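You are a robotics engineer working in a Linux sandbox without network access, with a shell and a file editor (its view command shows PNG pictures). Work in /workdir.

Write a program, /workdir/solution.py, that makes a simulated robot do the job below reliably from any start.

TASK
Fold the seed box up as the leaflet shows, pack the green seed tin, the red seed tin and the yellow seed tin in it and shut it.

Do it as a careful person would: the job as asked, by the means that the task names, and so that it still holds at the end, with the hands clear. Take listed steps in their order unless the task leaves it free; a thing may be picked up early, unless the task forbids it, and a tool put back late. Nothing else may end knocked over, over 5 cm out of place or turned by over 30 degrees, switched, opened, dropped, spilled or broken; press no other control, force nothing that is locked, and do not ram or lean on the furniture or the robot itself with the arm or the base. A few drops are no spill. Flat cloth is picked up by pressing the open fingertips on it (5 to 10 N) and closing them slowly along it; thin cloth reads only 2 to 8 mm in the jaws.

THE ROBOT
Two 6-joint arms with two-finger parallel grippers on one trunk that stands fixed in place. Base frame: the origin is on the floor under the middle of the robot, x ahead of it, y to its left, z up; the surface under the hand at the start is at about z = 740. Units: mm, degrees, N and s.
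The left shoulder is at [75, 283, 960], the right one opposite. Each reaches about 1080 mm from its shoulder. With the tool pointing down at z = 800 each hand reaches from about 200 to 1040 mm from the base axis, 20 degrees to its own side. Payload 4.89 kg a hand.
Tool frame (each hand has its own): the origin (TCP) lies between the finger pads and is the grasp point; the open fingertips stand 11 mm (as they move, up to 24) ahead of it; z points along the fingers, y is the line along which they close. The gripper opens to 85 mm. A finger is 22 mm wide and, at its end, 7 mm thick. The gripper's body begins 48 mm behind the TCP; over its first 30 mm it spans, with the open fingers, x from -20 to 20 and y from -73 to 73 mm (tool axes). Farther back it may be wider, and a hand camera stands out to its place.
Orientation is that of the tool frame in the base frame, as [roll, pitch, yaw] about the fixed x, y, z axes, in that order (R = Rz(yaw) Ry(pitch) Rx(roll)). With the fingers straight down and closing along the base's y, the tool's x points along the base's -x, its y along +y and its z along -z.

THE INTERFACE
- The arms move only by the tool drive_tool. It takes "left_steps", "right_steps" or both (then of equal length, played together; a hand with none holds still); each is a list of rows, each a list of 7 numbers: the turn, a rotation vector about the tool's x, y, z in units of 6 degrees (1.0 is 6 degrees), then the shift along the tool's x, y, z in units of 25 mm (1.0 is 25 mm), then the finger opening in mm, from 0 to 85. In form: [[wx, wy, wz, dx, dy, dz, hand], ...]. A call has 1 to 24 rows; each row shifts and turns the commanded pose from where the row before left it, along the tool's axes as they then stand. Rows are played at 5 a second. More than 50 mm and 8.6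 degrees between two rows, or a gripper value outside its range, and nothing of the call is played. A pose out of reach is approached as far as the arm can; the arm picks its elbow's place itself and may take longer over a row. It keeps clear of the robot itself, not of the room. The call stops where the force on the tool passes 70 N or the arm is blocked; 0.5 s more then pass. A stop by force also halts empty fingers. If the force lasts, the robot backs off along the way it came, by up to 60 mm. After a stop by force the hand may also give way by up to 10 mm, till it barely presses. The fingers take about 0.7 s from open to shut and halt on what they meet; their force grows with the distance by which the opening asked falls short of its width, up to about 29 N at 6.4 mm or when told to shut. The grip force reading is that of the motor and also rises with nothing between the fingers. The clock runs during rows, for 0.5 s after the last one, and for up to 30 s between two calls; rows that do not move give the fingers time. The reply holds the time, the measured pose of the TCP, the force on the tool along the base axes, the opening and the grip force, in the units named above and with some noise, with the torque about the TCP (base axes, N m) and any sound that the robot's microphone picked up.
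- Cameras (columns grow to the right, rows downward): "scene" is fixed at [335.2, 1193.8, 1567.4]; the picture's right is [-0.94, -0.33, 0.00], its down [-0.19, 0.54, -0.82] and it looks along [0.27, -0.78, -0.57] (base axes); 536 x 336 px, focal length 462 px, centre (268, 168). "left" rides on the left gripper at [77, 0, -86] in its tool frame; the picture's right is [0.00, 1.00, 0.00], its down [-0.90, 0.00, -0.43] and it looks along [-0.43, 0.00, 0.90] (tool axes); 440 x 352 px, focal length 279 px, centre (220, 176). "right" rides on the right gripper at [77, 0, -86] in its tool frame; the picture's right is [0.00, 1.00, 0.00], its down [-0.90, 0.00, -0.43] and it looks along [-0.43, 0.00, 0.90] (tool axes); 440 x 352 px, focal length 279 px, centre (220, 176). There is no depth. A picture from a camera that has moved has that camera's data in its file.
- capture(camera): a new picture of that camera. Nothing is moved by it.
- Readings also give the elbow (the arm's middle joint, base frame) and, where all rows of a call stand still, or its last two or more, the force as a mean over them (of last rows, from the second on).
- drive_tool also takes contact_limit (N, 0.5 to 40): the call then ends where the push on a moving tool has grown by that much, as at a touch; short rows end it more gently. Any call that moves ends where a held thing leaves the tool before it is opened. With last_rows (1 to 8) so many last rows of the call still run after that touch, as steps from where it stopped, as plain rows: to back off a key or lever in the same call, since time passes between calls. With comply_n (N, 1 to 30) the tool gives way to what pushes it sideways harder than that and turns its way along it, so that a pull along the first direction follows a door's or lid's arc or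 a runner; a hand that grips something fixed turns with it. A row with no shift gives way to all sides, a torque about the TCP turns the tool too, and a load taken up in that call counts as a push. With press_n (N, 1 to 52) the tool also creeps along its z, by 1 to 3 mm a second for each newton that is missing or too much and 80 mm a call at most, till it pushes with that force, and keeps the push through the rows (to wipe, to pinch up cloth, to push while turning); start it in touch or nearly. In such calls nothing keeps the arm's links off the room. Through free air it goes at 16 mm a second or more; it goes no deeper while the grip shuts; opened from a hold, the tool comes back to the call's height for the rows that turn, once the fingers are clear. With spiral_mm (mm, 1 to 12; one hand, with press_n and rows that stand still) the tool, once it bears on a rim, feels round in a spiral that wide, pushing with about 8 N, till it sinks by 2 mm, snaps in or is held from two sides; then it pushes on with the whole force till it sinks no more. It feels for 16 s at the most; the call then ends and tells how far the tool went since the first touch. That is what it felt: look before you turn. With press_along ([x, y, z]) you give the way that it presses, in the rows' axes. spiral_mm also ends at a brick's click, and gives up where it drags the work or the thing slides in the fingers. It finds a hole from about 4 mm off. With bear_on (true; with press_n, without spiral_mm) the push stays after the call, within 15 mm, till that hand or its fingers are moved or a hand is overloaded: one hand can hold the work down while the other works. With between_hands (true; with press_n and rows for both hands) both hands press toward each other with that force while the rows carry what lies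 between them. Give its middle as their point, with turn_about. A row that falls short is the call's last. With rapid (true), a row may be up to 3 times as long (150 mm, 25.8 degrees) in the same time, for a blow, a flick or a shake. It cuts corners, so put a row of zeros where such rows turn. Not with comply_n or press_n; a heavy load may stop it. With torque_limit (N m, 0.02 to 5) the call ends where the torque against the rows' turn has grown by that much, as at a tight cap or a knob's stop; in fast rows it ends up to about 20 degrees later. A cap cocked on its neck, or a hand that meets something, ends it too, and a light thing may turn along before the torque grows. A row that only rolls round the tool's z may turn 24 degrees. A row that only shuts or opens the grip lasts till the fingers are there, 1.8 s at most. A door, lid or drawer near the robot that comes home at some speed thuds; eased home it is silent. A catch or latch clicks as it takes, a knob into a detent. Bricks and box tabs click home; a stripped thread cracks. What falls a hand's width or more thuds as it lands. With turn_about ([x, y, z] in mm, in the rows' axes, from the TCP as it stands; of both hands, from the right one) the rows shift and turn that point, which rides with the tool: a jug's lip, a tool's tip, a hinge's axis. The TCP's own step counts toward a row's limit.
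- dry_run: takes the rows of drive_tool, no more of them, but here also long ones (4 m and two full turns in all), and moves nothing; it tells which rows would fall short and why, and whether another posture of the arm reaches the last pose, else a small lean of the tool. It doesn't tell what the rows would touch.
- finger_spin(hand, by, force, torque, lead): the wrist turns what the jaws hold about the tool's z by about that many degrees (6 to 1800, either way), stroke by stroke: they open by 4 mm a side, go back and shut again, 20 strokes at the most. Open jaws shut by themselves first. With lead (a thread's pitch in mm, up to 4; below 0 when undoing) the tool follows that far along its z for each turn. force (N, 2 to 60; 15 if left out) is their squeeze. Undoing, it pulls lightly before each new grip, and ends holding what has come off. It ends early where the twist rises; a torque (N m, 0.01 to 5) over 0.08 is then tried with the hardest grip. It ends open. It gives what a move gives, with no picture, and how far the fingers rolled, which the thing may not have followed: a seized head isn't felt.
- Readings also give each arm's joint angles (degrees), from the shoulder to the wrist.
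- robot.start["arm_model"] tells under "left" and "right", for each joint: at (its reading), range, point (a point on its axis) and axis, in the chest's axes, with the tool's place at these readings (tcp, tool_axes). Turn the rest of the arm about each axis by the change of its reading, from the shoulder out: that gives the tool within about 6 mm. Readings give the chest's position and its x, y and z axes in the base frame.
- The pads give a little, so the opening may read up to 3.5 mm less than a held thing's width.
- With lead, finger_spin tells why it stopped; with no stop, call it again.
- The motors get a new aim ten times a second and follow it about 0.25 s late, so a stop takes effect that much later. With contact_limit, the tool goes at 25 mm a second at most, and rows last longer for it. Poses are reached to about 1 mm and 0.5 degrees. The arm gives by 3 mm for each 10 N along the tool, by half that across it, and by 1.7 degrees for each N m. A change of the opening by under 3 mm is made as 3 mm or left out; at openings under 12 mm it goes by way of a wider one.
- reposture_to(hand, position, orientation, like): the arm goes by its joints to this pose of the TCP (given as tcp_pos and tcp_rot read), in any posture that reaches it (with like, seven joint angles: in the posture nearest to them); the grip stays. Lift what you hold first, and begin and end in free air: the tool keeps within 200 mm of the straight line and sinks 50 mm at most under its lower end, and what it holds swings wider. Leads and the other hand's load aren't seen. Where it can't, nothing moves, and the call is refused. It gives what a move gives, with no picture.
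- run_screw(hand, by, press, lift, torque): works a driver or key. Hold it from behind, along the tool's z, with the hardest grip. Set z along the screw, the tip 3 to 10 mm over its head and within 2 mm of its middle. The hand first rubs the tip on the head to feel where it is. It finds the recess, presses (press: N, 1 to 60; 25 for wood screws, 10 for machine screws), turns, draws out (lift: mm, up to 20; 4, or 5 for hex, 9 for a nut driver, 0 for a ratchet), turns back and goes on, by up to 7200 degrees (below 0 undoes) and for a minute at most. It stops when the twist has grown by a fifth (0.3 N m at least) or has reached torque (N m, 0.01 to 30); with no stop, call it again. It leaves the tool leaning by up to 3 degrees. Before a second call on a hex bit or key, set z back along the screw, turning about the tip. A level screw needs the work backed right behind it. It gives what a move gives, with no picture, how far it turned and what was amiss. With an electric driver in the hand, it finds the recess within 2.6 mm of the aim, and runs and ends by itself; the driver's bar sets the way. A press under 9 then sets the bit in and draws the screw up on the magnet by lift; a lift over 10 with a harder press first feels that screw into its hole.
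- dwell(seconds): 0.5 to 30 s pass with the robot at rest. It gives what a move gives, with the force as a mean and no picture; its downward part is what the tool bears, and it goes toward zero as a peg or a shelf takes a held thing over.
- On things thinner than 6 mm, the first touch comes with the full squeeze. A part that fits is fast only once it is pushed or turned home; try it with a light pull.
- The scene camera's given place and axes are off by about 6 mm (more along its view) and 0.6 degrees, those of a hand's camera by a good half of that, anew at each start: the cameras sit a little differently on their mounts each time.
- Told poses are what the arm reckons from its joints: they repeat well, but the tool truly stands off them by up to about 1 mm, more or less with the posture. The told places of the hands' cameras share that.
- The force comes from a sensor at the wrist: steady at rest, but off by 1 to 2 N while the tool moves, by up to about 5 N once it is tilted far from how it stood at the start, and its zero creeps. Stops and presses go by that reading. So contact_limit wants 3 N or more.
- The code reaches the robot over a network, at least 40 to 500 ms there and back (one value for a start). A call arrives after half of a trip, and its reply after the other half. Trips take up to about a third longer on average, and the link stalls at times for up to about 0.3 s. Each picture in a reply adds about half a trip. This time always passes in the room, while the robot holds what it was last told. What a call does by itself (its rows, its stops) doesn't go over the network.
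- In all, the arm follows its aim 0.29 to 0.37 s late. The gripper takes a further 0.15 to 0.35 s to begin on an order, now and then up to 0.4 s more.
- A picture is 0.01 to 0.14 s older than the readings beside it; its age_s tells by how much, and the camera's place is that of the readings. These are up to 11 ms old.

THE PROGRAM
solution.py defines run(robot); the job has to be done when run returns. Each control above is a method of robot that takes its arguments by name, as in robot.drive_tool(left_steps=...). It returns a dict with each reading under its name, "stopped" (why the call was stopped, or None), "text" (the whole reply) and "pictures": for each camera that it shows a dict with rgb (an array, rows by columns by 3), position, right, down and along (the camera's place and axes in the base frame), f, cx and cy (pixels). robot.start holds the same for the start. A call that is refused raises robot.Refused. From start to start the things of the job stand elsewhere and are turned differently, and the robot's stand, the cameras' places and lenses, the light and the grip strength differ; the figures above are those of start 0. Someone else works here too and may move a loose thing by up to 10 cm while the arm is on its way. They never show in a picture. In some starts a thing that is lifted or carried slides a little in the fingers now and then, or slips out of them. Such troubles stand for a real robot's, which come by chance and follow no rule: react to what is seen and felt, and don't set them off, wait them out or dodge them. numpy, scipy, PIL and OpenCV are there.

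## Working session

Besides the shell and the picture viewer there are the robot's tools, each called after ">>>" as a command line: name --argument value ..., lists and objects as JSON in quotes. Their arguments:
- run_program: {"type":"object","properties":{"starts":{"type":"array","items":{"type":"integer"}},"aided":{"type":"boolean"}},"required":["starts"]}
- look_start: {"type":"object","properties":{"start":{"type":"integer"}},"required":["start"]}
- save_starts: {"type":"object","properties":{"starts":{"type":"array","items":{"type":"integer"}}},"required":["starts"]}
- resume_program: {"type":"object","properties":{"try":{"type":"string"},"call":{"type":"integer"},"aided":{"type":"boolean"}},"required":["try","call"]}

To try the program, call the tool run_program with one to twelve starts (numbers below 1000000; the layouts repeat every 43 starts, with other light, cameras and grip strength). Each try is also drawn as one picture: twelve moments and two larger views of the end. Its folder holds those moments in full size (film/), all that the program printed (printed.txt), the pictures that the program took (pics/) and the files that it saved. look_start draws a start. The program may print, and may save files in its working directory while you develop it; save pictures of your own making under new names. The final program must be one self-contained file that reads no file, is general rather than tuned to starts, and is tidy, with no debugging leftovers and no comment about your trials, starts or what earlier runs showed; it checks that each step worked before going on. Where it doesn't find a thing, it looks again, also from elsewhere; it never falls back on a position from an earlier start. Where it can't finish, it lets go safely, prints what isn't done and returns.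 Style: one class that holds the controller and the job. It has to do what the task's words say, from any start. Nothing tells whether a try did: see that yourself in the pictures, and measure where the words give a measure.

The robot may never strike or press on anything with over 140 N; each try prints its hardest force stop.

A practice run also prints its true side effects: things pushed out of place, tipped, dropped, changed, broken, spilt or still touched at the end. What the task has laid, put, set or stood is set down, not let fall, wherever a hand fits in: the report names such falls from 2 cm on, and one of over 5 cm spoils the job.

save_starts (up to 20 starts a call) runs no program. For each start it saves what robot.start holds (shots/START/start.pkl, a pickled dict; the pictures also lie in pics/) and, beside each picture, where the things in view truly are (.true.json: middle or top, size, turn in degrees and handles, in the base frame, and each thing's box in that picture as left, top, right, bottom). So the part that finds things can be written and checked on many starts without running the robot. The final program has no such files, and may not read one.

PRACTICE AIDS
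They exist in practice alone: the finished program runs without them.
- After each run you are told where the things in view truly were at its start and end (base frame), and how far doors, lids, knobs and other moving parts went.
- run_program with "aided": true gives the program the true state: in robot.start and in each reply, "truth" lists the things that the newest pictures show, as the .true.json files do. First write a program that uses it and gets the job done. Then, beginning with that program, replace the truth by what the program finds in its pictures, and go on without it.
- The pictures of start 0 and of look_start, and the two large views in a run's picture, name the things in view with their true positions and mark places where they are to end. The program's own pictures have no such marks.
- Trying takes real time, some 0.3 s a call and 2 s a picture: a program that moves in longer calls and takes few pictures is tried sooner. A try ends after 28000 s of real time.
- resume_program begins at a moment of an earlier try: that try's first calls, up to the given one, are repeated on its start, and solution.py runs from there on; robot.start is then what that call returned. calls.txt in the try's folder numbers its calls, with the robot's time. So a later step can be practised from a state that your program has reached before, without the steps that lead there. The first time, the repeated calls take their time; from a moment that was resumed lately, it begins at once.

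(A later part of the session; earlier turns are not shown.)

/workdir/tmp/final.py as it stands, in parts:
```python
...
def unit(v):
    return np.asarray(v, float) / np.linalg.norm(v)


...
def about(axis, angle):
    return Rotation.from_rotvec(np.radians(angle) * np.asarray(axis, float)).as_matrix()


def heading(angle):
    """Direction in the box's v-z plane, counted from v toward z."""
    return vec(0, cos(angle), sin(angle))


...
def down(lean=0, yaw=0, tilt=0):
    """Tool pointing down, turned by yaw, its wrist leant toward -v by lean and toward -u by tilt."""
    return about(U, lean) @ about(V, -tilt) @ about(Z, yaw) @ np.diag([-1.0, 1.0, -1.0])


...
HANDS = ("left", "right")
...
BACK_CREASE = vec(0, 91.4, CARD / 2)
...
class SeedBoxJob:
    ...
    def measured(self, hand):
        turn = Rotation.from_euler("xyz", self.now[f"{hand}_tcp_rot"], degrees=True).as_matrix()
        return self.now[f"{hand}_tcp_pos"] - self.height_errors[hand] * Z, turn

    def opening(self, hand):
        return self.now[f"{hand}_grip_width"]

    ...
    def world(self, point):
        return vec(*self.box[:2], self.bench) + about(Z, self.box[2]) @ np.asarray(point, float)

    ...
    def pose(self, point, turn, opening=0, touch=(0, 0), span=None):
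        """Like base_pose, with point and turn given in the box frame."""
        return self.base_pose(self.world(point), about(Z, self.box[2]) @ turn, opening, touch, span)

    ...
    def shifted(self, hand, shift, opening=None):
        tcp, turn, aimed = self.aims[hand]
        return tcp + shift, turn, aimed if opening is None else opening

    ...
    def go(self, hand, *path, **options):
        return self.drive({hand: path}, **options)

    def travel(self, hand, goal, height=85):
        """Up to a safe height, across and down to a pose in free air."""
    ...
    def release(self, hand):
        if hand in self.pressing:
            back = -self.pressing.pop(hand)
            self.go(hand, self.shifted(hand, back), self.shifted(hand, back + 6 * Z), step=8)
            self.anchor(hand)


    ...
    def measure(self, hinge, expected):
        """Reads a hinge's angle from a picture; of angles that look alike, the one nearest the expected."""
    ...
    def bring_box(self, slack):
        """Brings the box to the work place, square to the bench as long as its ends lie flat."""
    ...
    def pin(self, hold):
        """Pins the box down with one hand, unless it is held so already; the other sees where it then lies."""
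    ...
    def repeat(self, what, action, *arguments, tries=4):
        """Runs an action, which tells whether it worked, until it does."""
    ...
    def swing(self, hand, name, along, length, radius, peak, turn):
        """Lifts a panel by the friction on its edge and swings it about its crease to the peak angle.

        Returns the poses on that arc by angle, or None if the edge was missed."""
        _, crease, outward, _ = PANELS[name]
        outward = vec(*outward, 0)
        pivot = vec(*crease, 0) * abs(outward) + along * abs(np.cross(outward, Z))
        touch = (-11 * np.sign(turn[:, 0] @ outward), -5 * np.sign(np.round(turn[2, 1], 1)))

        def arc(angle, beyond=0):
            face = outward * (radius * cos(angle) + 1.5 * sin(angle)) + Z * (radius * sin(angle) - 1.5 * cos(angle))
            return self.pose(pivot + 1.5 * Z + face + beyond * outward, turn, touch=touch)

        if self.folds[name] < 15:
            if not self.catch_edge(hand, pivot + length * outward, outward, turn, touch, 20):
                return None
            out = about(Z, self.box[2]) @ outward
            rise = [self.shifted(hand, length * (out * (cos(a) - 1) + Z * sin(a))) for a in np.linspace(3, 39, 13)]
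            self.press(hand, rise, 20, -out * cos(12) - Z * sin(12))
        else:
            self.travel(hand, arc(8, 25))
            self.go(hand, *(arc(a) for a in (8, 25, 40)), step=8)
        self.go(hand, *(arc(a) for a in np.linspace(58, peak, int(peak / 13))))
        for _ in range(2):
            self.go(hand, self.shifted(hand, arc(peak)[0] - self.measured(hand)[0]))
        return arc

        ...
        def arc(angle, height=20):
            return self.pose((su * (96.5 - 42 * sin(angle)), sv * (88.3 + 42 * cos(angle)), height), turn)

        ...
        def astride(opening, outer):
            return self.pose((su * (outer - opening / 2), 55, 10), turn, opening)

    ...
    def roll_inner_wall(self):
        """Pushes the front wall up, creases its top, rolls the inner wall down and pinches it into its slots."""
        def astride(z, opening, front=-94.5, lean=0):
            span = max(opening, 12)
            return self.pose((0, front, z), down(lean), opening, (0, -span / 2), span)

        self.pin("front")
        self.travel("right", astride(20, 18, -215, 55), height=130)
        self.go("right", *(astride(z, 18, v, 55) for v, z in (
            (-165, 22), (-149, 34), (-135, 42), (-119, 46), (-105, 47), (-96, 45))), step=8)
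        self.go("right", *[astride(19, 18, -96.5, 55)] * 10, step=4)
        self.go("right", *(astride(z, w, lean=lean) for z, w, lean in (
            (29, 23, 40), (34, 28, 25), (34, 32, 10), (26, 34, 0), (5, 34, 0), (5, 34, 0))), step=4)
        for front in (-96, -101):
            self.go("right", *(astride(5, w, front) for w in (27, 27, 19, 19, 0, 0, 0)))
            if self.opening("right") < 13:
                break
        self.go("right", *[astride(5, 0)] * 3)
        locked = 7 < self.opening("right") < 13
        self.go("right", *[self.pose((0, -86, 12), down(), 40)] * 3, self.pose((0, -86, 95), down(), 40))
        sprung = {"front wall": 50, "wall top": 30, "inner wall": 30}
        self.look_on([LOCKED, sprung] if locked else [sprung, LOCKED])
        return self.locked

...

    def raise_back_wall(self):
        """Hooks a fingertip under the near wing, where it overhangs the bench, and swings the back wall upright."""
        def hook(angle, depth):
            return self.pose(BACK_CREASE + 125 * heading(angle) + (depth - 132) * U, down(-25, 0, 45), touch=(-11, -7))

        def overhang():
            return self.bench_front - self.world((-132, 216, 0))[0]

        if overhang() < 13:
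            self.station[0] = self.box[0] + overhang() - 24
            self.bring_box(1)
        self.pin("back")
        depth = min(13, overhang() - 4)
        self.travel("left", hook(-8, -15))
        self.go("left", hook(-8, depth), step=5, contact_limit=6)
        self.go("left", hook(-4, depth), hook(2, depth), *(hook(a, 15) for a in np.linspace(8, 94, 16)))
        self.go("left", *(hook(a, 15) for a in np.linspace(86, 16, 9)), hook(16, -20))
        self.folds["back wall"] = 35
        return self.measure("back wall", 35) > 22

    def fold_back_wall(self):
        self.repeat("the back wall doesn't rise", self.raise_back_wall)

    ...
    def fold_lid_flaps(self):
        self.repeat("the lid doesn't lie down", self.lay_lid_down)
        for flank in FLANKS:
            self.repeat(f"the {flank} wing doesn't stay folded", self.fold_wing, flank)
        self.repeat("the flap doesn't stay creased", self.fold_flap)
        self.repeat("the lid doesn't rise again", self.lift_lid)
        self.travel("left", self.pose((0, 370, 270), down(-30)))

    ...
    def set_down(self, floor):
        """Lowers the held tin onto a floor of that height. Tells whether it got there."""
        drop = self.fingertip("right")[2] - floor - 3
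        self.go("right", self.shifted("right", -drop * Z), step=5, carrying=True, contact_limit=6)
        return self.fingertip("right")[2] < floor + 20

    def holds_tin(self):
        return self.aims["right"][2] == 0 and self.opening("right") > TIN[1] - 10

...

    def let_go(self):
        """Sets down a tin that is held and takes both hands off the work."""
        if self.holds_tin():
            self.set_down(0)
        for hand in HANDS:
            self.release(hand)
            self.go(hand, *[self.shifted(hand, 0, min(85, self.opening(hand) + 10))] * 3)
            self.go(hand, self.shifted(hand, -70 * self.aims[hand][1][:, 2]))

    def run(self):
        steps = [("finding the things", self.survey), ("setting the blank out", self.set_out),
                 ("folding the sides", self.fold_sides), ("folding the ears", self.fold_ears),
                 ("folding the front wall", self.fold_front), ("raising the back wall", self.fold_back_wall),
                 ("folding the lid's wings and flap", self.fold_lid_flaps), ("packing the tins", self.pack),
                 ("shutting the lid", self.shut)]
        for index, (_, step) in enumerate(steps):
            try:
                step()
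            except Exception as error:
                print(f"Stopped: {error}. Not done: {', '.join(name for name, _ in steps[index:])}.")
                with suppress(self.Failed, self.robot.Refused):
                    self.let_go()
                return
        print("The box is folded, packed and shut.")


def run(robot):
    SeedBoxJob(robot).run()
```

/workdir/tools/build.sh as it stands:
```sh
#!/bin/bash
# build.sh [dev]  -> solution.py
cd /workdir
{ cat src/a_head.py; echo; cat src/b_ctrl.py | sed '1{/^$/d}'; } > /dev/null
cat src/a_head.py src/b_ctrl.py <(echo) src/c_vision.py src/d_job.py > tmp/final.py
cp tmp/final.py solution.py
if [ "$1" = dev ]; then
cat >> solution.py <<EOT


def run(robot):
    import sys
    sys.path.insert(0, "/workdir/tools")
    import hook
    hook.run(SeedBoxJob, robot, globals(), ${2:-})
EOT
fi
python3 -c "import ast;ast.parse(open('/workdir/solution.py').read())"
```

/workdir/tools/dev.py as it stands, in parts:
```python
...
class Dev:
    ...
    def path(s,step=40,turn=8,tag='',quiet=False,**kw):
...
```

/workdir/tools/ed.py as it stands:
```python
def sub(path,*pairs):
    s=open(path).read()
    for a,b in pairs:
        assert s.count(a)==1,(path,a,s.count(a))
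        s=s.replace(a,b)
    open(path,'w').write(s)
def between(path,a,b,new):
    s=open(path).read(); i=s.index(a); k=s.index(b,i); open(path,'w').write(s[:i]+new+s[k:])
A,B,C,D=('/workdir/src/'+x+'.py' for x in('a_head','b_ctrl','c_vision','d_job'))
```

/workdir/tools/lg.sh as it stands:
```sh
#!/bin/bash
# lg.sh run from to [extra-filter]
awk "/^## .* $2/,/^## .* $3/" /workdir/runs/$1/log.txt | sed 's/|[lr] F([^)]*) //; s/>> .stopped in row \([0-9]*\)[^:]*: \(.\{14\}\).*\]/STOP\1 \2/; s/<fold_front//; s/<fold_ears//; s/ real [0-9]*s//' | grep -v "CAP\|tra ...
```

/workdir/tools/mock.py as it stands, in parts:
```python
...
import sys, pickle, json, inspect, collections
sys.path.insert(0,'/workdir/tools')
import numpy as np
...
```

```bash
cd /workdir; cat > tmp/p6.py <<'E'
import sys; sys.path.insert(0,'/workdir/tools')
from ed import *
between(D,'    def raise_back_wall(self):','    def fold_back_wall(self):','''    def raise_back_wall(self):
        """Hooks a fingertip under the near wing, where it overhangs the bench, and swings the back wall upright."""
        def hook(angle, depth):
            spot = BACK_CREASE + 125 * heading(angle) + (depth - 132) * U
            return self.pose(spot, about(V, -40) @ down(-52), touch=(-11, 0))

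        def overhang():
            return self.bench_front - self.world((-132, 216, 0))[0]

        if overhang() < 15:
            self.station[0] = self.box[0] + overhang() - 24
            self.bring_box(1)
        self.pin("back")
        depth = min(12, overhang() - 7)
        self.travel("left", hook(-10, -18))
        self.go("left", hook(-10, depth), step=5, contact_limit=6)
        self.go("left", hook(-4, depth), hook(2, depth), *(hook(a, 16) for a in np.linspace(8, 92, 16)))
        self.go("left", *(hook(a, 16) for a in np.linspace(84, 14, 9)), hook(14, -22))
        self.folds["back wall"] = 35
        return self.measure("back wall", 35) > 22

''')
between(D,'    def let_go(self):','    def run(self):','''    def let_go(self):
        """Sets down a tin that is held and takes both hands off the work, backward or else upward."""
        if self.holds_tin():
            with suppress(self.Blocked):
                self.set_down(0)
        for hand in HANDS:
            for way in (-self.aims[hand][1][:, 2], Z):
                with suppress(self.Blocked):
                    self.release(hand)
                    self.go(hand, *[self.shifted(hand, 0, min(85, self.opening(hand) + 10))] * 3)
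                    self.go(hand, self.shifted(hand, 70 * way))
                    break

''')
sub(D,('with suppress(self.Failed, self.robot.Refused):','with suppress(self.robot.Refused):'))
E
python3 tmp/p6.py; awk '$1>=108 && $1<=135' runs/039_start5/log.txt | cut -c1-250
```

```text
108 251 travel<sweep_ear |l7 (-136,72.9,70.1) w0.0 |r F(-2.1,1.1,42.3) 
109 254 sweep_ear<fold_back_ear conta=8 |l7 (-135,73.6,20.4) w0.0 |r F(-2.3,1.1,42.8) 
110 260 sweep_ear<fold_back_ear |l22 (-60.2,110,20.5) w0.0 |r F(-0.4,0.0,42.1) LBE=85 LS=87
111 264 travel<fold_back_ear |l17 (-74.1,121,10.0) w0.0 |r F(-0.6,0.7,42.2) 
112 268 fold_back_ear<fold_ears |l13 (-105,59.8,9.7) w64.8 |r F(-0.4,0.2,42.4) LBE=152
113 273 fold_back_ear<fold_ears |l18 (-91.5,54.4,9.6) w8.8 e(2.2,-0.5,-0.1) F(7.9,-1.1,-0.1) |r F(-1.1,0.1,42.6) LBE=172
114 275 fold_back_ear<fold_ears |l5 (-84.6,74.7,69.4) w39.6 |r F(-0.1,0.2,41.8) LBE=100 LS=85
115 279 travel<look |l14 (-40.2,109,224) w84.8 |r F(-0.8,0.5,42.2) 
116 279 look<look_on CAP left 
117 283 travel<sweep_ear |l8 (135,72.3,70.1) w0.0 |r F(-1.2,0.8,42.4) 
118 286 sweep_ear<fold_back_ear conta=8 |l7 (135,73.1,20.4) w0.0 |r F(-0.6,0.4,42.3) 
119 289 sweep_ear<fold_back_ear |l22 (88.7,129,20.7) w0.0 e(28.3,20.1,0.7) |r F(0.5,2.9,6.6) >> 'stopped in row 9 (right hand): the forc ['stopped in row 9 (right hand): the force on the tool passed its limit at 70 N (the readings are from after the'
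120 292 let_go<fold_ears |l3 (88.0,129,20.9) w10.0 RBE=31
121 293 let_go<fold_ears |l2 (87.4,153,87.1) w10.0 RBE=5
122 296 let_go<fold_ears |r3 (0.3,-26.1,4.3) w10.4 F(0.7,0.5,3.2)  BOX(758.7,86.4,0.6)
123 298 let_go<fold_ears |r2 (-0.7,-62.0,60.9) w10.0 e(0.1,0.1,-3.0) 
124 300 travel<pin |l6 (-40.9,109,225) w84.8 
125 302 travel<pin |r4 (0.1,-24.9,56.5) w0.0 e(0.0,0.2,-3.4) 
126 305 land<pin conta=6 |r7 (0.4,-25.4,8.6) w0.0 
127 307 press<bear_down press=42 |r6 (-0.2,-26.2,2.1) w0.0 e(-0.2,-1.5,-4.2) F(1.4,3.5,42.1) 
128 310 travel<look |l2 (-39.5,110,226) w84.8 |r F(1.2,3.1,43.9) 
129 310 look<look_on CAP left 
130 313 travel<sweep_ear |l8 (136,72.3,69.7) w0.0 |r F(0.9,3.3,43.7) 
131 317 sweep_ear<fold_back_ear conta=8 |l7 (136,72.7,19.6) w0.0 |r F(1.0,3.2,43.6) 
132 322 sweep_ear<fold_back_ear |l22 (60.5,110,20.1) w0.0 |r F(0.8,2.8,43.9) RBE=83 RS=88
133 327 travel<fold_back_ear |l17 (74.8,121,9.4) w0.0 |r F(0.8,3.2,44.0) 
134 331 fold_back_ear<fold_ears |l13 (105,60.0,9.4) w65.2 |r F(1.1,3.4,43.9) RBE=149
135 336 fold_back_ear<fold_ears |l18 (93.8,54.4,9.4) w9.2 F(-3.3,-0.1,-0.1) |r F(1.2,3.2,43.5) RBE=172 RS=90
```

```bash
cd /workdir; tools/lg.sh 039_start5 raise_front seat_tabs; echo; tools/lg.sh 039_start19 raise_front seat_tabs; echo;  tools/lg.sh 039_start14 fold_flap lift_lid
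```

```text
## 155 raise_front_wall
157 397 catch_edge<raise_front_wall |r2 (0.7,-218,-0.7) w0.0 
158 400 press<catch_edge press=6 |r6 (0.8,-209,-0.0) w0.0 e(0.6,9.3,1.0) F(-0.1,-5.1,0.7) 
159 402 press<catch_edge press=15 |r6 (0.8,-208,0.1) w0.0 F(0.6,-14.1,0.9) 
160 408 press<raise_front_wall press=15 |r24 (0.0,-180,49.2) w0.0 e(0.0,-2.0,-0.0) IW=-2 WT=7 BOX(759.3,87.7,0.7)
161 411 raise_front_wall |r6 (0.1,-227,31.4) w0.0 
163 415 catch_edge<raise_front_wall |r2 (0.3,-218,-0.6) w0.0 
164 417 press<catch_edge press=6 |r6 (-0.4,-208,-0.4) w0.0 e(-0.5,10.9,0.6) 
165 420 press<catch_edge press=15 |r6 (0.2,-207,-0.7) w0.0 F(-0.8,-13.6,1.5) 
166 426 press<raise_front_wall press=15 |r24 (0.8,-176,50.1) w0.0 F(0.1,-5.2,2.8) FW=7 IW=14 WT=46
167 428 raise_front_wall |r7 (0.6,-227,32.4) w0.0 FW=-0 IW=0 WT=20
168 434 raise_front_wall |r24 (-0.1,-160,64.9) w0.0 FW=29 IW=7 WT=37
169 438 raise_front_wall |r15 (-0.0,-87.7,84.7) w0.0 FW=76 LFE=88 RFE=88 WT=39
170 442 raise_front_wall |r12 (-0.7,-218,44.0) w0.0 FW=37 IW=1 LFE=83 RFE=82 WT=20
      fit (759,89.0,0.7) m78 s0.81 err(-0.2,0.4,-0.1) FW=39 WT=-3 IW=23 NS=94 NFE=85 NBE=103 FS=88 FFE=83 FBE=100
   == raise_front_wall() -> True
## 172 roll_inner_wall
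174 456 roll_inner_wall |r20 (0.6,-92.3,52.6) w18.0 F(0.2,-5.2,4.2) FW=91 LFE=91 RFE=91 WT=31
175 460 roll_inner_wall |r16 (1.1,-89.9,40.5) w24.0 e(1.1,1.2,13.3) F(-2.5,1.9,31.7) FW=88 IW=3 LFE=90 LS=90 RFE=90 RS=90 WT=97
176 465 roll_inner_wall |r21 (1.7,-76.3,12.1) w39.6 e(1.5,1.3,6.4) F(-0.1,-1.2,13.6) FW=90 IW=59
177 468 roll_inner_wall |r7 (1.9,-83.5,17.9) w21.2 e(1.5,6.0,12.7) F(-0.7,8.3,22.3) FW=89 IW=63
178 470 roll_inner_wall |r7 (0.9,-86.3,10.5) w19.2 e(0.5,8.2,5.3) F(1.3,16.8,9.5) IW=86 WT=81 BOX(759.1,86.7,0.8)
179 472 roll_inner_wall |r3 (0.8,-86.5,10.4) w18.4 e(0.7,1.7,5.3) F(-1.2,0.7,11.8) IW=88
180 475 roll_inner_wall |r6 (0.5,-85.1,94.2) w40.4 FW=52 IW=47 LFE=88 RFE=88 WT=57
      fit (757,84.6,0.9) m113 s0.97 err(-2.1,-2.1,0.1) FW=52 WT=65 IW=37 NS=94 NFE=85 NBE=103 FS=91 FFE=83 FBE=96
   == roll_inner_wall() -> False
## 182 roll_inner_wall
184 486 roll_inner_wall |r20 (0.1,-91.2,53.0) w18.8 FW=83 LFE=89 RFE=89
185 491 roll_inner_wall |r16 (0.8,-90.5,41.5) w23.6 e(0.8,0.6,14.3) F(-5.3,-1.7,31.9) FW=81 WT=74
186 496 roll_inner_wall |r21 (-0.1,-76.5,5.1) w32.8 FW=88 IW=71 WT=83
187 499 roll_inner_wall |r7 (-0.2,-86.6,4.2) w9.2 e(-0.3,3.3,-0.8) F(0.7,7.4,0.0) FW=90 IW=110 WT=70
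188 501 roll_inner_wall |r3 (-0.2,-86.6,4.2) w9.2 e(-0.3,1.8,-0.8) F(-0.6,4.3,-0.1) 
189 503 roll_inner_wall |r6 (0.3,-85.4,95.0) w40.4 IW=101 WT=78
      fit (757,85.7,0.7) m68 s0.96 err(-2.5,-0.9,-0.1) NBE=103 FBE=98
   == roll_inner_wall() -> True
## 191 seat_tabs

## 124 raise_front_wall
126 276 catch_edge<raise_front_wall |r2 (0.4,-217,-0.7) w0.0 
127 278 press<catch_edge press=6 |r6 (0.6,-209,-1.1) w0.0 e(0.8,9.5,-0.1) F(-0.9,-5.8,0.6) 
128 280 press<catch_edge press=15 |r6 (0.6,-208,-1.0) w0.0 F(-0.3,-14.6,1.3)  BOX(659.1,197.1,-1.2)
129 286 press<raise_front_wall press=15 |r24 (0.1,-176,49.4) w0.0 IW=-2 WT=6
130 288 raise_front_wall |r7 (0.1,-227,31.8) w0.0 
132 292 catch_edge<raise_front_wall |r2 (-0.1,-218,-0.8) w0.0 
133 294 press<catch_edge press=6 |r6 (0.7,-207,-1.0) w0.0 e(0.8,10.8,-0.0) 
134 296 press<catch_edge press=15 |r6 (0.6,-207,-1.1) w0.0 F(-2.6,-16.0,2.0)  BOX(659.3,198.4,-1.0)
135 302 press<raise_front_wall press=15 |r24 (0.6,-177,50.6) w0.0 e(0.5,-1.5,1.4) F(-0.6,-4.1,3.0) FW=7 IW=14 WT=44
136 304 raise_front_wall |r7 (-0.1,-227,31.9) w0.0 FW=0 IW=0 WT=18
137 310 raise_front_wall |r24 (0.1,-159,64.8) w0.0 FW=30 IW=7 WT=34
138 313 raise_front_wall |r15 (-0.1,-87.6,85.0) w0.0 FW=79 LFE=88 RFE=88
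139 317 raise_front_wall |r12 (-0.0,-218,44.5) w0.0 FW=37 IW=1 LFE=84 RFE=82 WT=19
      fit (655,198,-0.8) m98 s0.88 err(-4.1,-0.3,0.2) FW=44 WT=-22 IW=35 NS=93 NFE=87 NBE=101 FS=84 FFE=83 FBE=101
   == raise_front_wall() -> True
## 141 roll_inner_wall
143 329 roll_inner_wall |r20 (0.3,-92.1,54.0) w18.3 e(0.2,-1.3,1.5) F(0.0,-3.3,4.3) FW=90 LFE=90 RFE=91 WT=27
144 333 roll_inner_wall |r16 (0.2,-93.1,27.3) w18.3 e(0.0,-1.8,0.9) F(0.0,-4.1,3.5) FW=93 LFE=103 LS=78 RFE=110 RS=81 WT=19
145 338 roll_inner_wall |r21 (1.3,-75.9,28.7) w39.6 e(1.1,0.2,23.0) F(-11.0,-12.5,42.9) FW=102 IW=16 LFE=147 LS=75 RFE=148 RS=74 WT=56
146 341 roll_inner_wall |r7 (1.6,-82.3,27.1) w33.6 e(1.3,6.8,21.0) F(-2.0,-0.7,3.9) STOP7 the held ['sto FW=94 IW=10 LS=84 RS=84 WT=75
147 342 roll_inner_wall |r1 (1.7,-82.3,26.8) w33.9 e(1.5,6.8,20.7) F(-6.3,7.5,39.1) RFE=146
148 344 roll_inner_wall |r7 (1.7,-86.8,23.8) w35.1 e(1.6,7.2,17.5) F(-4.9,8.4,33.5) FW=88 IW=7 LFE=144 LS=92 RFE=144 RS=92 WT=87
149 346 roll_inner_wall |r3 (1.7,-86.5,23.8) w35.7 e(1.5,0.9,17.5) F(-6.5,-9.1,34.0) 
150 348 roll_inner_wall |r6 (0.1,-85.5,96.5) w50.4 FW=57 IW=4 LFE=89 RFE=89 WT=48
      fit (657,198,-0.6) m133 s0.98 err(-2.8,-0.6,0.3) FW=56 WT=49 IW=3 NS=94 NFE=87 NBE=101 FS=91 FFE=83 FBE=100
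   == roll_inner_wall() -> False
## 152 roll_inner_wall
154 359 roll_inner_wall |r20 (0.8,-91.2,53.9) w18.3 e(0.7,-0.4,1.5) F(1.2,0.0,3.1) FW=83 WT=55
155 363 roll_inner_wall |r16 (0.7,-91.6,41.9) w21.9 e(0.7,-0.6,14.7) F(-1.5,-0.8,33.7) FW=80 IW=6 WT=96
156 368 roll_inner_wall |r21 (-0.5,-75.9,6.2) w35.1 e(-0.4,1.5,1.1) F(-0.3,2.1,3.4) FW=90 IW=51 WT=99
157 370 roll_inner_wall |r7 (-0.6,-88.1,5.5) w9.3 e(-0.4,1.9,0.5) F(-1.5,6.6,1.4) IW=108 WT=72
158 371 roll_inner_wall |r3 (-0.5,-88.0,5.5) w9.3 F(-1.3,3.8,1.5) 
159 373 roll_inner_wall |r6 (0.5,-86.1,95.3) w40.5 IW=100 WT=79
      fit (657,197,-1.1) m88 s0.98 err(-2.9,-0.5,-0.2) NBE=101 FBE=98
   == roll_inner_wall() -> True
## 161 seat_tabs

## 197 fold_flap
199 480 catch_edge<swing |l2 (-0.0,378,-1.1) w0.0  tilt2
200 482 press<catch_edge press=6 |l6 (0.3,370,-0.3) w0.0 e(0.5,-6.9,0.7) F(0.4,8.1,-0.1)  tilt2
201 484 press<catch_edge press=20 |l6 (0.5,370,-0.5) w0.0 F(-1.9,19.1,0.8)  tilt2
202 488 press<swing press=20 |l13 (0.7,357,29.3) w0.0 e(0.8,2.3,3.6) F(-0.8,13.5,7.6) LF=44 tilt2
203 490 swing<fold_flap |l7 (0.3,325,42.5) w0.0 e(0.4,0.2,9.0) F(-4.7,2.6,18.1) LF=93 tilt2
204 491 swing<fold_flap |l1 (0.5,324,42.2) w0.0 e(0.8,-0.3,17.7) F(-7.1,1.5,36.4)  tilt2
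205 492 swing<fold_flap |l1 (0.6,324,42.0) w0.0 e(1.4,-0.5,26.3) F(-12.1,0.5,54.0)  tilt2
206 494 back_off<fold_flap |l5 (-0.1,370,14.3) w0.0 LF=39 tilt2
      fit (709,145,0.8) m148 s0.97 err(0.5,-3.2,0.3) F=29 NW=92 NBE=103 FW=100 FBE=98
   == fold_flap() -> False
## 208 fold_flap
210 506 swing<fold_flap |l8 (0.2,352,20.8) w0.0 LF=61 tilt2
211 508 swing<fold_flap |l7 (0.1,326,32.9) w0.0 F(-1.0,3.7,-0.7) LF=100 tilt2
212 509 swing<fold_flap |l1 (0.1,325,33.7) w0.0 F(-0.3,3.7,-0.8)  tilt2
213 510 swing<fold_flap |l1 (0.1,325,33.7) w0.0 F(-0.2,3.8,-0.6)  tilt2
214 512 back_off<fold_flap |l5 (-0.2,371,13.2) w0.0 LF=56 tilt2
      fit (709,145,0.9) m142 s0.92 err(0.2,-2.8,0.4) F=50 NW=92 NBE=103 FW=100 FBE=98
   == fold_flap() -> True
## 216 lift_lid
```

```bash
cd /workdir; for r in runs/03[6-9]_start*; do echo "== $r"; awk '/^## .* roll_inner_wall/{c++} c==1' $r/log.txt | grep "roll_inner_wall |r\|== roll" | head -8 | sed 's/|[l] F([^)]*) //; s/roll_inner_wall//' | awk 'NR<=3||/==/' | head -4 | cut -c1-150; done
```

```text
== runs/036_start0
   == () -> True
== runs/036_start2
   == () -> True
== runs/036_start3
   == () -> True
== runs/036_start4
   == () -> True
== runs/036_start8
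   == () -> True
== runs/036_start9
   == () -> True
== runs/037_start3
== runs/038_start14
== runs/038_start15
== runs/038_start16
== runs/038_start17
== runs/038_start19
== runs/038_start5
== runs/039_start14
   == () -> True
== runs/039_start15
   == () -> True
== runs/039_start16
   == () -> True
== runs/039_start17
   == () -> True
== runs/039_start19
   == () -> False
== runs/039_start5
   == () -> False
```

```bash
cd /workdir; for r in runs/03[69]_start*; do echo "== $r"; awk '/^## .* roll_inner_wall/{c++} c==1' $r/log.txt | grep "^[0-9]* [0-9]* roll_inner_wall" | head -4 | sed 's/|[l] F([^)]*) //; s/roll_inner_wall[<a-z_]*//' | cut -c1-150; done
```

```text
== runs/036_start0
147 366  |r20 (0.7,-92.1,54.1) w17.7 e(0.5,-1.3,1.7) F(-2.6,-7.4,5.6) FW=91 LFE=90 RFE=92 WT=29
148 371  |r16 (1.0,-90.6,40.8) w22.4 e(0.8,0.4,13.6) F(-2.6,-1.6,32.5) FW=88 IW=4 LS=90 RS=90 WT=98
149 377  |r21 (0.5,-76.8,3.9) w36.5 IW=51 RFE=90 WT=96
150 379  |r7 (0.4,-90.1,4.2) w9.1 FW=90 IW=108 WT=72
== runs/036_start2
159 365  |r20 (0.5,-92.3,53.3) w18.0 F(-2.7,-5.8,1.7) FW=91 LFE=91 RFE=91 WT=30
160 369  |r16 (1.4,-89.6,41.4) w22.3 e(1.3,1.4,14.2) F(-4.3,1.9,27.7) LS=90 RS=90 WT=97
161 374  |r21 (0.4,-76.7,8.1) w33.9 e(0.3,0.8,3.1) F(-1.0,-1.1,5.6) IW=51
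162 376  |r7 (0.2,-89.5,7.1) w9.3 e(0.1,0.5,2.1) F(-1.0,-0.9,4.1) IW=109 RFE=90 WT=72
== runs/036_start3
157 374  |r20 (0.1,-92.4,53.8) w18.4 e(0.1,-1.6,1.3) F(-1.4,-5.5,3.8) FW=91 LFE=90 RFE=91 WT=29
158 378  |r16 (0.4,-90.5,41.3) w22.0 e(0.6,0.5,14.0) F(-2.1,-1.5,32.0) FW=88 LS=90 RS=90 WT=96
159 384  |r21 (-0.1,-76.7,6.3) w34.4 F(0.1,1.3,3.3) FW=90 IW=52
160 386  |r7 (-0.3,-89.2,4.7) w9.2 IW=109 RFE=90 WT=72
== runs/036_start4
171 382  |r20 (0.9,-91.9,54.0) w17.9 e(0.8,-1.1,1.5) F(2.0,-4.2,2.8) FW=91 LFE=91 RFE=92 RS=85 WT=28
172 386  |r16 (1.9,-90.3,41.3) w22.9 e(1.8,0.8,14.2) F(2.7,2.0,29.7) LFE=95 LS=90 RFE=94 RS=90 WT=95
173 390  |r21 (1.2,-76.9,7.1) w33.5 e(1.2,0.7,2.1) F(-0.3,-0.9,4.9) IW=52 LFE=90 RFE=90 WT=98
174 393  |r7 (0.7,-89.2,7.1) w9.1 e(0.7,0.9,2.1) F(-2.0,-1.6,5.8) IW=109 WT=72
== runs/036_start8
149 344  |r20 (0.7,-92.4,53.7) w18.0 e(0.7,-1.6,1.3) F(-1.7,-4.7,3.2) FW=91 LFE=90 RFE=92 WT=32
150 348  |r16 (1.1,-90.5,41.8) w21.2 e(1.1,0.5,14.7) F(-1.3,-1.7,30.9) FW=87 IW=5 LS=90 RFE=90 RS=90 WT=98 BOX(611.2,238.2,-0.9)
151 353  |r21 (0.3,-77.3,6.6) w35.1 FW=90 IW=51
152 355  |r7 (0.4,-90.0,4.8) w9.3 IW=109 WT=71
== runs/036_start9
149 359  |r20 (-0.1,-92.2,54.1) w18.5 e(-0.2,-1.3,1.7) F(-0.1,-4.5,4.2) FW=91 LFE=91 LS=86 RFE=91 WT=32
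150 363  |r16 (0.4,-91.1,41.8) w21.1 e(0.4,-0.1,14.7) F(-2.4,-2.5,32.3) FW=87 IW=5 LS=90 RFE=90 RS=90 WT=98
151 369  |r21 (-0.3,-77.4,7.5) w34.3 e(-0.4,0.1,2.4) F(1.4,-2.0,4.7) FW=90 IW=52
152 371  |r7 (-0.3,-90.4,6.6) w9.1 e(-0.3,-0.3,1.6) F(-1.6,-0.1,3.1) IW=109 WT=71 BOX(716.2,150.5,0.4)
== runs/039_start14
136 335  |r20 (-0.2,-91.9,53.3) w17.9 F(-0.9,-5.9,6.6) FW=91 LFE=90 RFE=91 WT=31
137 339  |r16 (0.4,-89.3,40.6) w23.7 e(0.4,1.8,13.5) F(-3.5,1.7,32.6) LS=90 RS=90 WT=97
138 344  |r21 (0.3,-77.0,6.0) w34.1 F(1.8,-0.8,4.6) IW=52
139 348  |r7 (-0.8,-89.6,5.4) w9.1 F(-0.5,-2.5,3.7) IW=109 RFE=90 WT=71
== runs/039_start15
125 300  |r20 (0.5,-92.4,53.9) w18.4 e(0.5,-1.6,1.4) F(-1.0,-4.3,3.6) FW=91 LFE=90 RFE=91 WT=29
126 304  |r16 (0.8,-90.1,40.9) w22.0 e(0.8,0.9,13.7) F(-1.5,1.3,31.1) FW=89 IW=3 LS=90 RS=90 WT=97
127 309  |r21 (1.1,-77.5,8.4) w33.8 e(1.1,0.0,3.4) F(-0.3,-2.7,6.7) FW=90 IW=51
128 311  |r7 (0.9,-89.8,6.9) w9.4 e(0.9,0.2,1.9) F(1.5,-0.8,4.3) IW=109 RFE=90 WT=72
== runs/039_start16
134 294  |r20 (-0.3,-92.1,54.0) w18.0 e(-0.2,-1.4,1.5) F(-2.2,-5.3,0.0) FW=91 LFE=91 RFE=92 RS=86 WT=33
135 298  |r16 (0.2,-90.2,41.2) w22.0 e(0.3,0.8,14.0) F(-3.3,1.8,24.8) FW=88 IW=6 LS=90 RS=90 WT=98
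136 302  |r21 (0.5,-77.7,8.5) w34.4 e(0.5,-0.0,3.4) F(0.2,-2.5,6.2) FW=90 IW=50
137 305  |r7 (0.2,-88.2,7.8) w14.0 e(0.0,1.7,2.8) F(0.1,0.4,4.9) IW=103 RFE=90 WT=71
== runs/039_start17
163 380  |r20 (0.3,-91.9,54.1) w18.0 e(0.3,-1.1,1.7) F(0.6,-7.0,3.6) FW=91 LFE=92 RFE=92 WT=29
164 384  |r16 (0.7,-89.6,40.4) w23.6 e(0.8,1.4,13.2) F(0.8,-0.1,31.0) LFE=94 LS=90 RFE=94 RS=90 WT=96
165 389  |r21 (0.7,-77.1,7.3) w33.6 e(0.7,0.6,2.3) F(0.0,-2.8,7.1) IW=52 LFE=90 RFE=90 WT=98
166 392  |r7 (0.3,-89.7,6.5) w9.2 e(0.3,0.2,1.5) F(2.2,-3.5,6.7) IW=109 WT=71
== runs/039_start19
143 329  |r20 (0.3,-92.1,54.0) w18.3 e(0.2,-1.3,1.5) F(0.0,-3.3,4.3) FW=90 LFE=90 RFE=91 WT=27
144 333  |r16 (0.2,-93.1,27.3) w18.3 e(0.0,-1.8,0.9) F(0.0,-4.1,3.5) FW=93 LFE=103 LS=78 RFE=110 RS=81 WT=19
145 338  |r21 (1.3,-75.9,28.7) w39.6 e(1.1,0.2,23.0) F(-11.0,-12.5,42.9) FW=102 IW=16 LFE=147 LS=75 RFE=148 RS=74 WT=56
146 341  |r7 (1.6,-82.3,27.1) w33.6 e(1.3,6.8,21.0) F(-2.0,-0.7,3.9) >> 'stopped in row 7 (right hand): the held ['stopped in row 7 (right hand): the 
== runs/039_start5
174 456  |r20 (0.6,-92.3,52.6) w18.0 F(0.2,-5.2,4.2) FW=91 LFE=91 RFE=91 WT=31
175 460  |r16 (1.1,-89.9,40.5) w24.0 e(1.1,1.2,13.3) F(-2.5,1.9,31.7) FW=88 IW=3 LFE=90 LS=90 RFE=90 RS=90 WT=97
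176 465  |r21 (1.7,-76.3,12.1) w39.6 e(1.5,1.3,6.4) F(-0.1,-1.2,13.6) FW=90 IW=59
177 468  |r7 (1.9,-83.5,17.9) w21.2 e(1.5,6.0,12.7) F(-0.7,8.3,22.3) FW=89 IW=63
```

```bash
cd /workdir; for r in runs/03[69]_start*; do echo -n "$r: "; awk '/^## .* roll_inner_wall/{exit} {print}' $r/log.txt | grep -v "fit (" | grep -o " [LR]S=[0-9]*" | awk '/LS/{l=l" "substr($1,4)} /RS/{r=r" "substr($1,4)} END{print "L" l " | R" r}'; done; tools/lg.sh 039_start19 fold_side_near fold_back_ear_near
```

```text
runs/036_start0: L 40 139 143 145 159 138 94 87 89 85 87 | R 2 45 138 141 143 160 138 94 87 91 86
runs/036_start2: L 40 138 143 160 140 94 87 89 85 87 | R 2 44 138 142 144 160 140 95 87 92 87
runs/036_start3: L 40 140 144 146 160 138 95 87 89 86 88 | R 4 46 138 142 160 139 95 87 92 87
runs/036_start4: L 41 139 143 145 160 140 95 87 89 85 87 | R 3 45 138 142 145 161 141 95 87 91 86
runs/036_start8: L 41 140 144 146 160 140 95 87 85 87 | R 2 45 138 142 160 138 95 86 89 85
runs/036_start9: L 40 140 143 146 160 139 95 87 89 85 88 | R 3 45 138 142 144 160 140 95 88 92 87
runs/039_start14: L 41 139 144 160 141 95 87 89 86 88 | R 2 45 138 141 143 160 140 95 88 91 87
runs/039_start15: L 40 139 143 144 160 139 94 87 89 86 | R 2 46 138 142 144 160 139 95 88 91 86 88 86
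runs/039_start16: L 41 139 143 145 160 138 94 87 89 85 87 | R 3 45 138 142 143 160 141 94 87 90 86 87
runs/039_start17: L 40 138 142 158 137 94 86 89 85 87 | R 3 45 138 142 144 160 138 95 88 91 86
runs/039_start19: L 40 138 143 160 137 94 86 89 85 87 | R 2 45 139 142 145 160 140 95 88 92 86
runs/039_start5: L 40 140 143 145 160 142 95 87 85 | R 2 45 138 141 143 161 141 95 93 88 90 86
## 56 fold_side_near
59 105 land<pin conta=6 |r7 (0.2,-26.1,8.0) w0.0 
60 107 press<bear_down press=42 |r6 (0.1,-26.2,2.3) w0.0 e(0.1,-1.5,-4.0) F(0.4,5.3,41.3) 
      fit (659,197,-1.4) m99 s0.99 err(-0.3,0.3,0.0)
63 112 catch_edge<swing |l2 (-167,20.6,1.2) w0.0 
64 114 press<catch_edge press=6 |l6 (-160,20.8,1.0) w0.0 e(6.5,0.4,0.3) 
65 116 press<catch_edge press=20 |l6 (-157,20.8,0.4) w0.0 e(2.7,0.4,-0.3) F(-18.8,1.9,4.0) 
66 119 press<swing press=20 |l13 (-144,21.0,33.1) w0.0 e(-2.9,0.8,0.3) F(-12.7,2.4,3.9) LS=40 BOX(660.9,195.9,-1.8)
67 122 swing<fold_side |l11 (-75.4,20.5,28.2) w0.0 e(-0.2,0.3,4.7) F(-3.8,-0.4,10.8) LBE=-7 LFE=-7 LS=138
68 123 swing<fold_side |l1 (-74.7,20.7,25.0) w0.0 e(0.3,0.8,6.1) F(-2.8,-0.5,14.8) LBE=-17 LFE=-17 LS=143
69 124 swing<fold_side |l1 (-75.0,20.5,23.4) w0.0 e(0.4,1.0,6.0) F(-2.7,2.7,13.7) LBE=-21 LFE=-21
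70 130 press<bear_down press=20 |l24 (-75.4,20.7,12.3) w0.0 e(0.3,1.2,-3.1) F(1.4,-2.2,19.1) LBE=-73 LFE=-73 LS=160
71 134 fold_side<fold_sides |r F(4.7,4.2,40.0) 
72 135 release<back_off |l4 (-75.6,19.3,30.4) w0.0 e(-0.8,0.2,2.3) LBE=-40 LFE=-40 LS=137
73 137 back_off<fold_side |l5 (-134,20.4,39.5) w0.0 LS=94
      fit (659,196,-1.9) m152 s1.00 err(-1.3,0.3,-0.1) NS=94 NFE=-40 NBE=-41
   == fold_side('near',) -> True
## 75 fold_side_far
77 144 catch_edge<swing |l2 (167,20.8,0.9) w0.0 
78 146 press<catch_edge press=6 |l6 (160,21.0,1.9) w0.0 e(-7.1,1.1,1.2) F(9.8,-1.3,0.7) 
79 148 press<catch_edge press=20 |l6 (158,22.0,2.8) w0.0 e(0.6,1.8,2.1) F(17.2,-0.7,0.6) RS=2 BOX(659.3,195.8,-1.3)
80 151 press<swing press=20 |l13 (142,22.2,36.9) w0.0 e(0.4,2.0,4.1) F(11.7,1.1,6.0) RS=45
81 154 swing<fold_side |l11 (76.1,21.9,28.9) w0.0 e(0.7,1.8,5.3) F(3.3,-0.1,9.7) RBE=-8 RFE=-8 RS=139
82 155 swing<fold_side |l1 (76.0,21.0,25.5) w0.0 e(1.3,2.6,7.2) F(1.2,2.9,13.9) RBE=-16 RFE=-16 RS=142
83 156 swing<fold_side |l1 (75.6,20.6,24.0) w0.0 e(1.4,3.0,7.7) F(2.1,4.4,14.7) RBE=-22 RFE=-22 RS=145
84 162 press<bear_down press=20 |l24 (72.0,19.8,13.9) w0.0 e(-1.7,2.3,-0.4) F(-2.1,2.5,20.1) RBE=-76 RFE=-76 RS=160
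85 166 fold_side<fold_sides |r F(-2.2,1.9,43.0) 
86 167 release<back_off |l4 (74.8,18.1,30.1) w0.0 RBE=-42 RFE=-42 RS=140
87 169 back_off<fold_side |l5 (135,20.6,38.8) w0.0 RS=95
      fit (657,195,-1.3) m157 s0.88 err(-1.5,-0.3,-0.3) NS=94 NFE=-40 NBE=-41 FS=95 FFE=-46 FBE=-42
   == fold_side('far',) -> True
## 89 fold_ears
## 89 fold_back_ear_near
```

```bash
cd /workdir; cat > tmp/p7.py <<'E'
import sys; sys.path.insert(0,'/workdir/tools')
from ed import *
sub(D,('''        self.go(hand, *(arc(a) for a in np.linspace(58, peak, int(peak / 13))))
        for _ in range(2):
            self.go(hand, self.shifted(hand, arc(peak)[0] - self.measured(hand)[0]))
''','''        self.go(hand, *(arc(a) for a in np.linspace(45, peak, int(peak / 12))))
        onward = unit(arc(peak + 1)[0] - arc(peak)[0])
        for _ in range(2):
            self.go(hand, self.shifted(hand, onward * (onward @ (arc(peak)[0] - self.measured(hand)[0]))))
'''),
('''        self.travel("right", astride(20, 18, -215, 55), height=130)
        self.go("right", *(astride(z, 18, v, 55) for v, z in (
            (-165, 22), (-149, 34), (-135, 42), (-119, 46), (-105, 47), (-96, 45))), step=8)
        self.go("right", *[astride(19, 18, -96.5, 55)] * 10, step=4)
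''','''        self.travel("right", astride(18, 21, -215, 55), height=130)
        self.go("right", *(astride(z, 21, v, 55) for v, z in (
            (-165, 20), (-149, 32), (-135, 40), (-119, 44), (-105, 45), (-96, 43))), step=8)
        self.go("right", *[astride(17, 21, -96.5, 55)] * 10, step=4)
'''),
('(29, 23, 40), (34, 28, 25), (34, 32, 10), (26, 34, 0), (5, 34, 0), (5, 34, 0))','(28, 24, 40), (34, 28, 25), (34, 32, 10), (26, 34, 0), (7, 34, 0), (7, 34, 0))'),
('astride(5, w, front)','astride(7, w, front)'),('[astride(5, 0)] * 3','[astride(7, 0)] * 3'))
E
python3 tmp/p7.py; cat > exp/d2.py <<'E'
s=job
s.repeat("the inner wall doesn't lock", s.roll_inner_wall)
s.repeat("tabs", s.seat_tabs)
s.fold_back_wall()
s.fold_lid_flaps()
E
tools/build.sh dev 'script="/workdir/exp/d2.py"'
```

```text
(no output)
```

>>> resume_program --try "039_start19" --call 141 --aided true

```text
start 19: the program ran to its end; ended at 538 s after 100 calls; force stops 0; side effects: seedbox is still touched; picture: runs/042_start19/film.png
truly, at the start (base frame, mm): seed box middle [713.0, 176.0, 741.0], turned -4.0 degrees; seed tin middle [684.0, -119.0, 749.0], turned 108.0 degrees; seed box inside top [713.0, 177.0, 743.0], turned -4.0 degrees; seed tin middle [836.0, -110.0, 749.0], turned -120.0 degrees; seed tin middle [789.0, -223.0, 749.0], turned 34.0 degrees; seed box back wall middle [721.0, 293.0, 741.0], turned to -0.0 degrees (shut 90.0, open 0.0); seed box left back ear middle [599.0, 300.0, 741.0], turned to 0.0 degrees (shut 90.0, open 0.0); seed box lid middle [728.0, 404.0, 741.0], turned to 0.0 degrees (shut 90.0, open 0.0); seed box left lid wing middle [616.0, 415.0, 741.0], turned to 0.0 degrees (shut 90.0, open 0.0); seed box right back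 ear middle [842.0, 284.0, 741.0], turned to 0.0 degrees (shut 90.0, open 0.0); seed box left side middle [591.0, 183.0, 741.0], turned to 0.0 degrees (shut 90.0, open 0.0); seed box right lid wing middle [840.0, 401.0, 741.0], turned to 0.0 degrees (shut 90.0, open 0.0); seed box right side middle [835.0, 168.0, 741.0], turned to 0.0 degrees (shut 90.0, open 0.0); seed box lid flap middle [735.0, 512.0, 741.0], turned to 0.0 degrees (shut 90.0, open 0.0); seed box front wall middle [706.0, 59.0, 741.0], turned to -0.0 degrees (shut 90.0, open 0.0); seed box left front ear middle [584.0, 66.0, 741.0], turned to -0.0 degrees (shut 90.0, open 0.0)
truly, at the end (base frame, mm): seed box middle [659.0, 194.0, 741.0], turned -1.0 degrees; seed box inside top [660.0, 196.0, 743.0], turned -1.0 degrees; seed tin middle [836.0, -110.0, 749.0], turned -120.0 degrees; seed tin middle [789.0, -223.0, 749.0], turned 34.0 degrees; seed box right side middle [756.0, 193.0, 767.0], turned to 90.1 degrees (shut 90.0, open 0.0); seed box right back ear middle [729.0, 278.0, 767.0], turned to 97.9 degrees (shut 90.0, open 0.0); seed box back wall middle [661.0, 307.0, 756.0], turned to 35.4 degrees (shut 90.0, open 0.0); seed box front wall middle [658.0, 103.0, 767.0], turned to 89.4 degrees (shut 90.0, open 0.0); seed box wall top middle [659.0, 106.0, 793.0], turned to 87.8 degrees (shut 90.0, open 0.0); seed box left back ear middle [592.0, 279.0, 767.0], turned to 98.6 degrees (shut 90.0, open 0.0); seed box left side middle [563.0, 196.0, 767.0], turned to 90.1 degrees (shut 90.0, open 0.0); seed box lid flap middle [663.0, 475.0, 886.0], turned to 50.5 degrees (shut 90.0, open 0.0); seed box lid middle [662.0, 400.0, 818.0], turned to -2.4 degrees (shut 90.0, open 0.0); seed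 box right lid wing middle [752.0, 391.0, 837.0], turned to 94.4 degrees (shut 90.0, open 0.0); seed box left lid wing middle [570.0, 393.0, 837.0], turned to 89.6 degrees (shut 90.0, open 0.0); leaflet middle [1045.0, 199.0, 873.0], turned -83.0 degrees
truly, parts that move: seed box back wall turns from 90 (shut) to 0 (open) degrees: -0 at the start, -0 to 89.9 on the way, 35.4 at the end; seed box left back ear turns from 90 (shut) to 0 (open) degrees: 0 at the start, -74.5 to 172.1 on the way, 98.6 at the end; seed box lid turns from 90 (shut) to 0 (open) degrees: 0 at the start, -2.4 to 7.7 on the way, -2.4 at the end; seed box left lid wing turns from 90 (shut) to 0 (open) degrees: 0 at the start, 0 to 164.1 on the way, 89.6 at the end; seed box right back ear turns from 90 (shut) to 0 (open) degrees: 0 at the start, -76.8 to 172.1 on the way, 97.9 at the end; seed box left side turns from 90 (shut) to 0 (open) degrees: 0 at the start, -0.2 to 159.7 on the way, 90.1 at the end; seed box right lid wing turns from 90 (shut) to 0 (open) degrees: 0 at the start, 0 to 170.6 on the way, 94.4 at the end; seed box right side turns from 90 (shut) to 0 (open) degrees: 0 at the start, 0 to 160.4 on the way, 90.1 at the end
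resumed /workdir/runs/039_start19/s141_roll_inner_wall.pkl
191 retry fold_wing('near',)
```

>>> resume_program --try "039_start5" --call 172 --aided true

```text
start 5: the program crashed; ended at 447 s after 0 calls; force stops 1, the hardest at 70 N; side effects: seedbox is still touched; picture: runs/043_start5/film.png
truly, at the start (base frame, mm): seed box middle [829.0, 102.0, 741.0], turned 23.0 degrees; seed tin middle [751.0, -225.0, 749.0], turned -167.0 degrees; seed box inside top [828.0, 104.0, 743.0], turned 23.0 degrees; seed tin middle [715.0, -110.0, 749.0], turned 125.0 degrees; seed tin middle [956.0, -222.0, 749.0], turned -109.0 degrees; seed box left lid wing middle [635.0, 273.0, 741.0], turned to 0.0 degrees (shut 90.0, open 0.0); seed box left back ear middle [671.0, 162.0, 741.0], turned to 0.0 degrees (shut 90.0, open 0.0); seed box lid middle [739.0, 313.0, 741.0], turned to 0.0 degrees (shut 90.0, open 0.0); seed box back wall middle [783.0, 210.0, 741.0], turned to -0.0 degrees (shut 90.0, open 0.0); seed box lid flap middle [697.0, 412.0, 741.0], turned to 0.0 degrees (shut 90.0, open 0.0); seed box left side middle [716.0, 54.0, 741.0], turned to 0.0 degrees (shut 90.0, open 0.0); seed box right lid wing middle [841.0, 360.0, 741.0], turned to 0.0 degrees (shut 90.0, open 0.0); seed box right back ear middle [895.0, 257.0, 741.0], turned to 0.0 degrees (shut 90.0, open 0.0); seed box left front ear middle [762.0, -54.0, 741.0], turned to -0.0 degrees (shut 90.0, open 0.0); seed box right side middle [941.0, 150.0, 741.0], turned to 0.0 degrees (shut 90.0, open 0.0); seed box front wall middle [875.0, -6.0, 741.0], turned to -0.0 degrees (shut 90.0, open 0.0)
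truly, at the end (base frame, mm): seed box middle [759.0, 89.0, 741.0], turned 1.0 degrees; seed tin middle [786.0, -299.0, 749.0], turned -113.0 degrees; seed box inside top [759.0, 90.0, 743.0], turned 1.0 degrees; seed tin middle [700.0, -362.0, 749.0], turned 125.0 degrees; seed tin middle [956.0, -222.0, 749.0], turned -109.0 degrees; seed box back wall middle [758.0, 206.0, 741.0], turned to 0.2 degrees (shut 90.0, open 0.0); seed box left back ear middle [688.0, 171.0, 769.0], turned to 99.4 degrees (shut 90.0, open 0.0); seed box right back ear middle [828.0, 173.0, 769.0], turned to 98.7 degrees (shut 90.0, open 0.0); seed box left side middle [661.0, 87.0, 767.0], turned to 86.3 degrees (shut 90.0, open 0.0); seed box right side middle [858.0, 90.0, 767.0], turned to 86.1 degrees (shut 90.0, open 0.0); seed box left front ear middle [691.0, -4.0, 769.0], turned to 83.1 degrees (shut 90.0, open 0.0); seed box right front ear middle [830.0, -3.0, 769.0], turned to 81.9 degrees (shut 90.0, open 0.0); seed box front wall middle [761.0, -24.0, 757.0], turned to 36.9 degrees (shut 90.0, open 0.0); seed box lid middle [756.0, 318.0, 742.0], turned to -0.2 degrees (shut 90.0, open 0.0); seed box inner wall middle [761.0, -60.0, 799.0], turned to 1.4 degrees (shut 90.0, open 0.0); seed box wall top middle [761.0, -46.0, 775.0], turned to 20.5 degrees (shut 90.0, open 0.0)
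truly, parts that move: seed box left lid wing turns from 90 (shut) to 0 (open) degrees: 0 at the start, -0.3 to 0.1 on the way, 0.1 at the end; seed box left back ear turns from 90 (shut) to 0 (open) degrees: 0 at the start, -75.9 to 172 on the way, 99.4 at the end; seed box lid turns from 90 (shut) to 0 (open) degrees: 0 at the start, -0.2 to 0 on the way, -0.2 at the end; seed box back wall turns from 90 (shut) to 0 (open) degrees: -0 at the start, -0 to 0.2 on the way, 0.2 at the end; seed box lid flap turns from 90 (shut) to 0 (open) degrees: 0 at the start, 0 to 0 on the way, 0 at the end; seed box left side turns from 90 (shut) to 0 (open) degrees: 0 at the start, -0.2 to 160.3 on the way, 86.3 at the end; seed box right lid wing turns from 90 (shut) to 0 (open) degrees: 0 at the start, 0 to 0.1 on the way, 0.1 at the end; seed box right back ear turns from 90 (shut) to 0 (open) degrees: 0 at the start, -77.6 to 172 on the way, 98.7 at the end
Traceback (most recent call last):
  File "solution.py", line 1358, in run
    hook.run(SeedBoxJob, robot, globals(), script="/workdir/exp/d2.py")
    ~~~~~~~~^^^^^^^^^^^^^^^^^^^^^^^^^^^^^^^^^^^^^^^^^^^^^^^^^^^^^^^^^^^
  File "/workdir/tools/hook.py", line 100, in run
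    _, _, p, st = sorted(best, key=lambda x: (-int(x[0][:3]), -x[1]))[0]
                  ~~~~~~~~~~~~~~~~~~~~~~~~~~~~~~~~~~~~~~~~~~~~~~~~~~~^^^
IndexError: list index out of range
```

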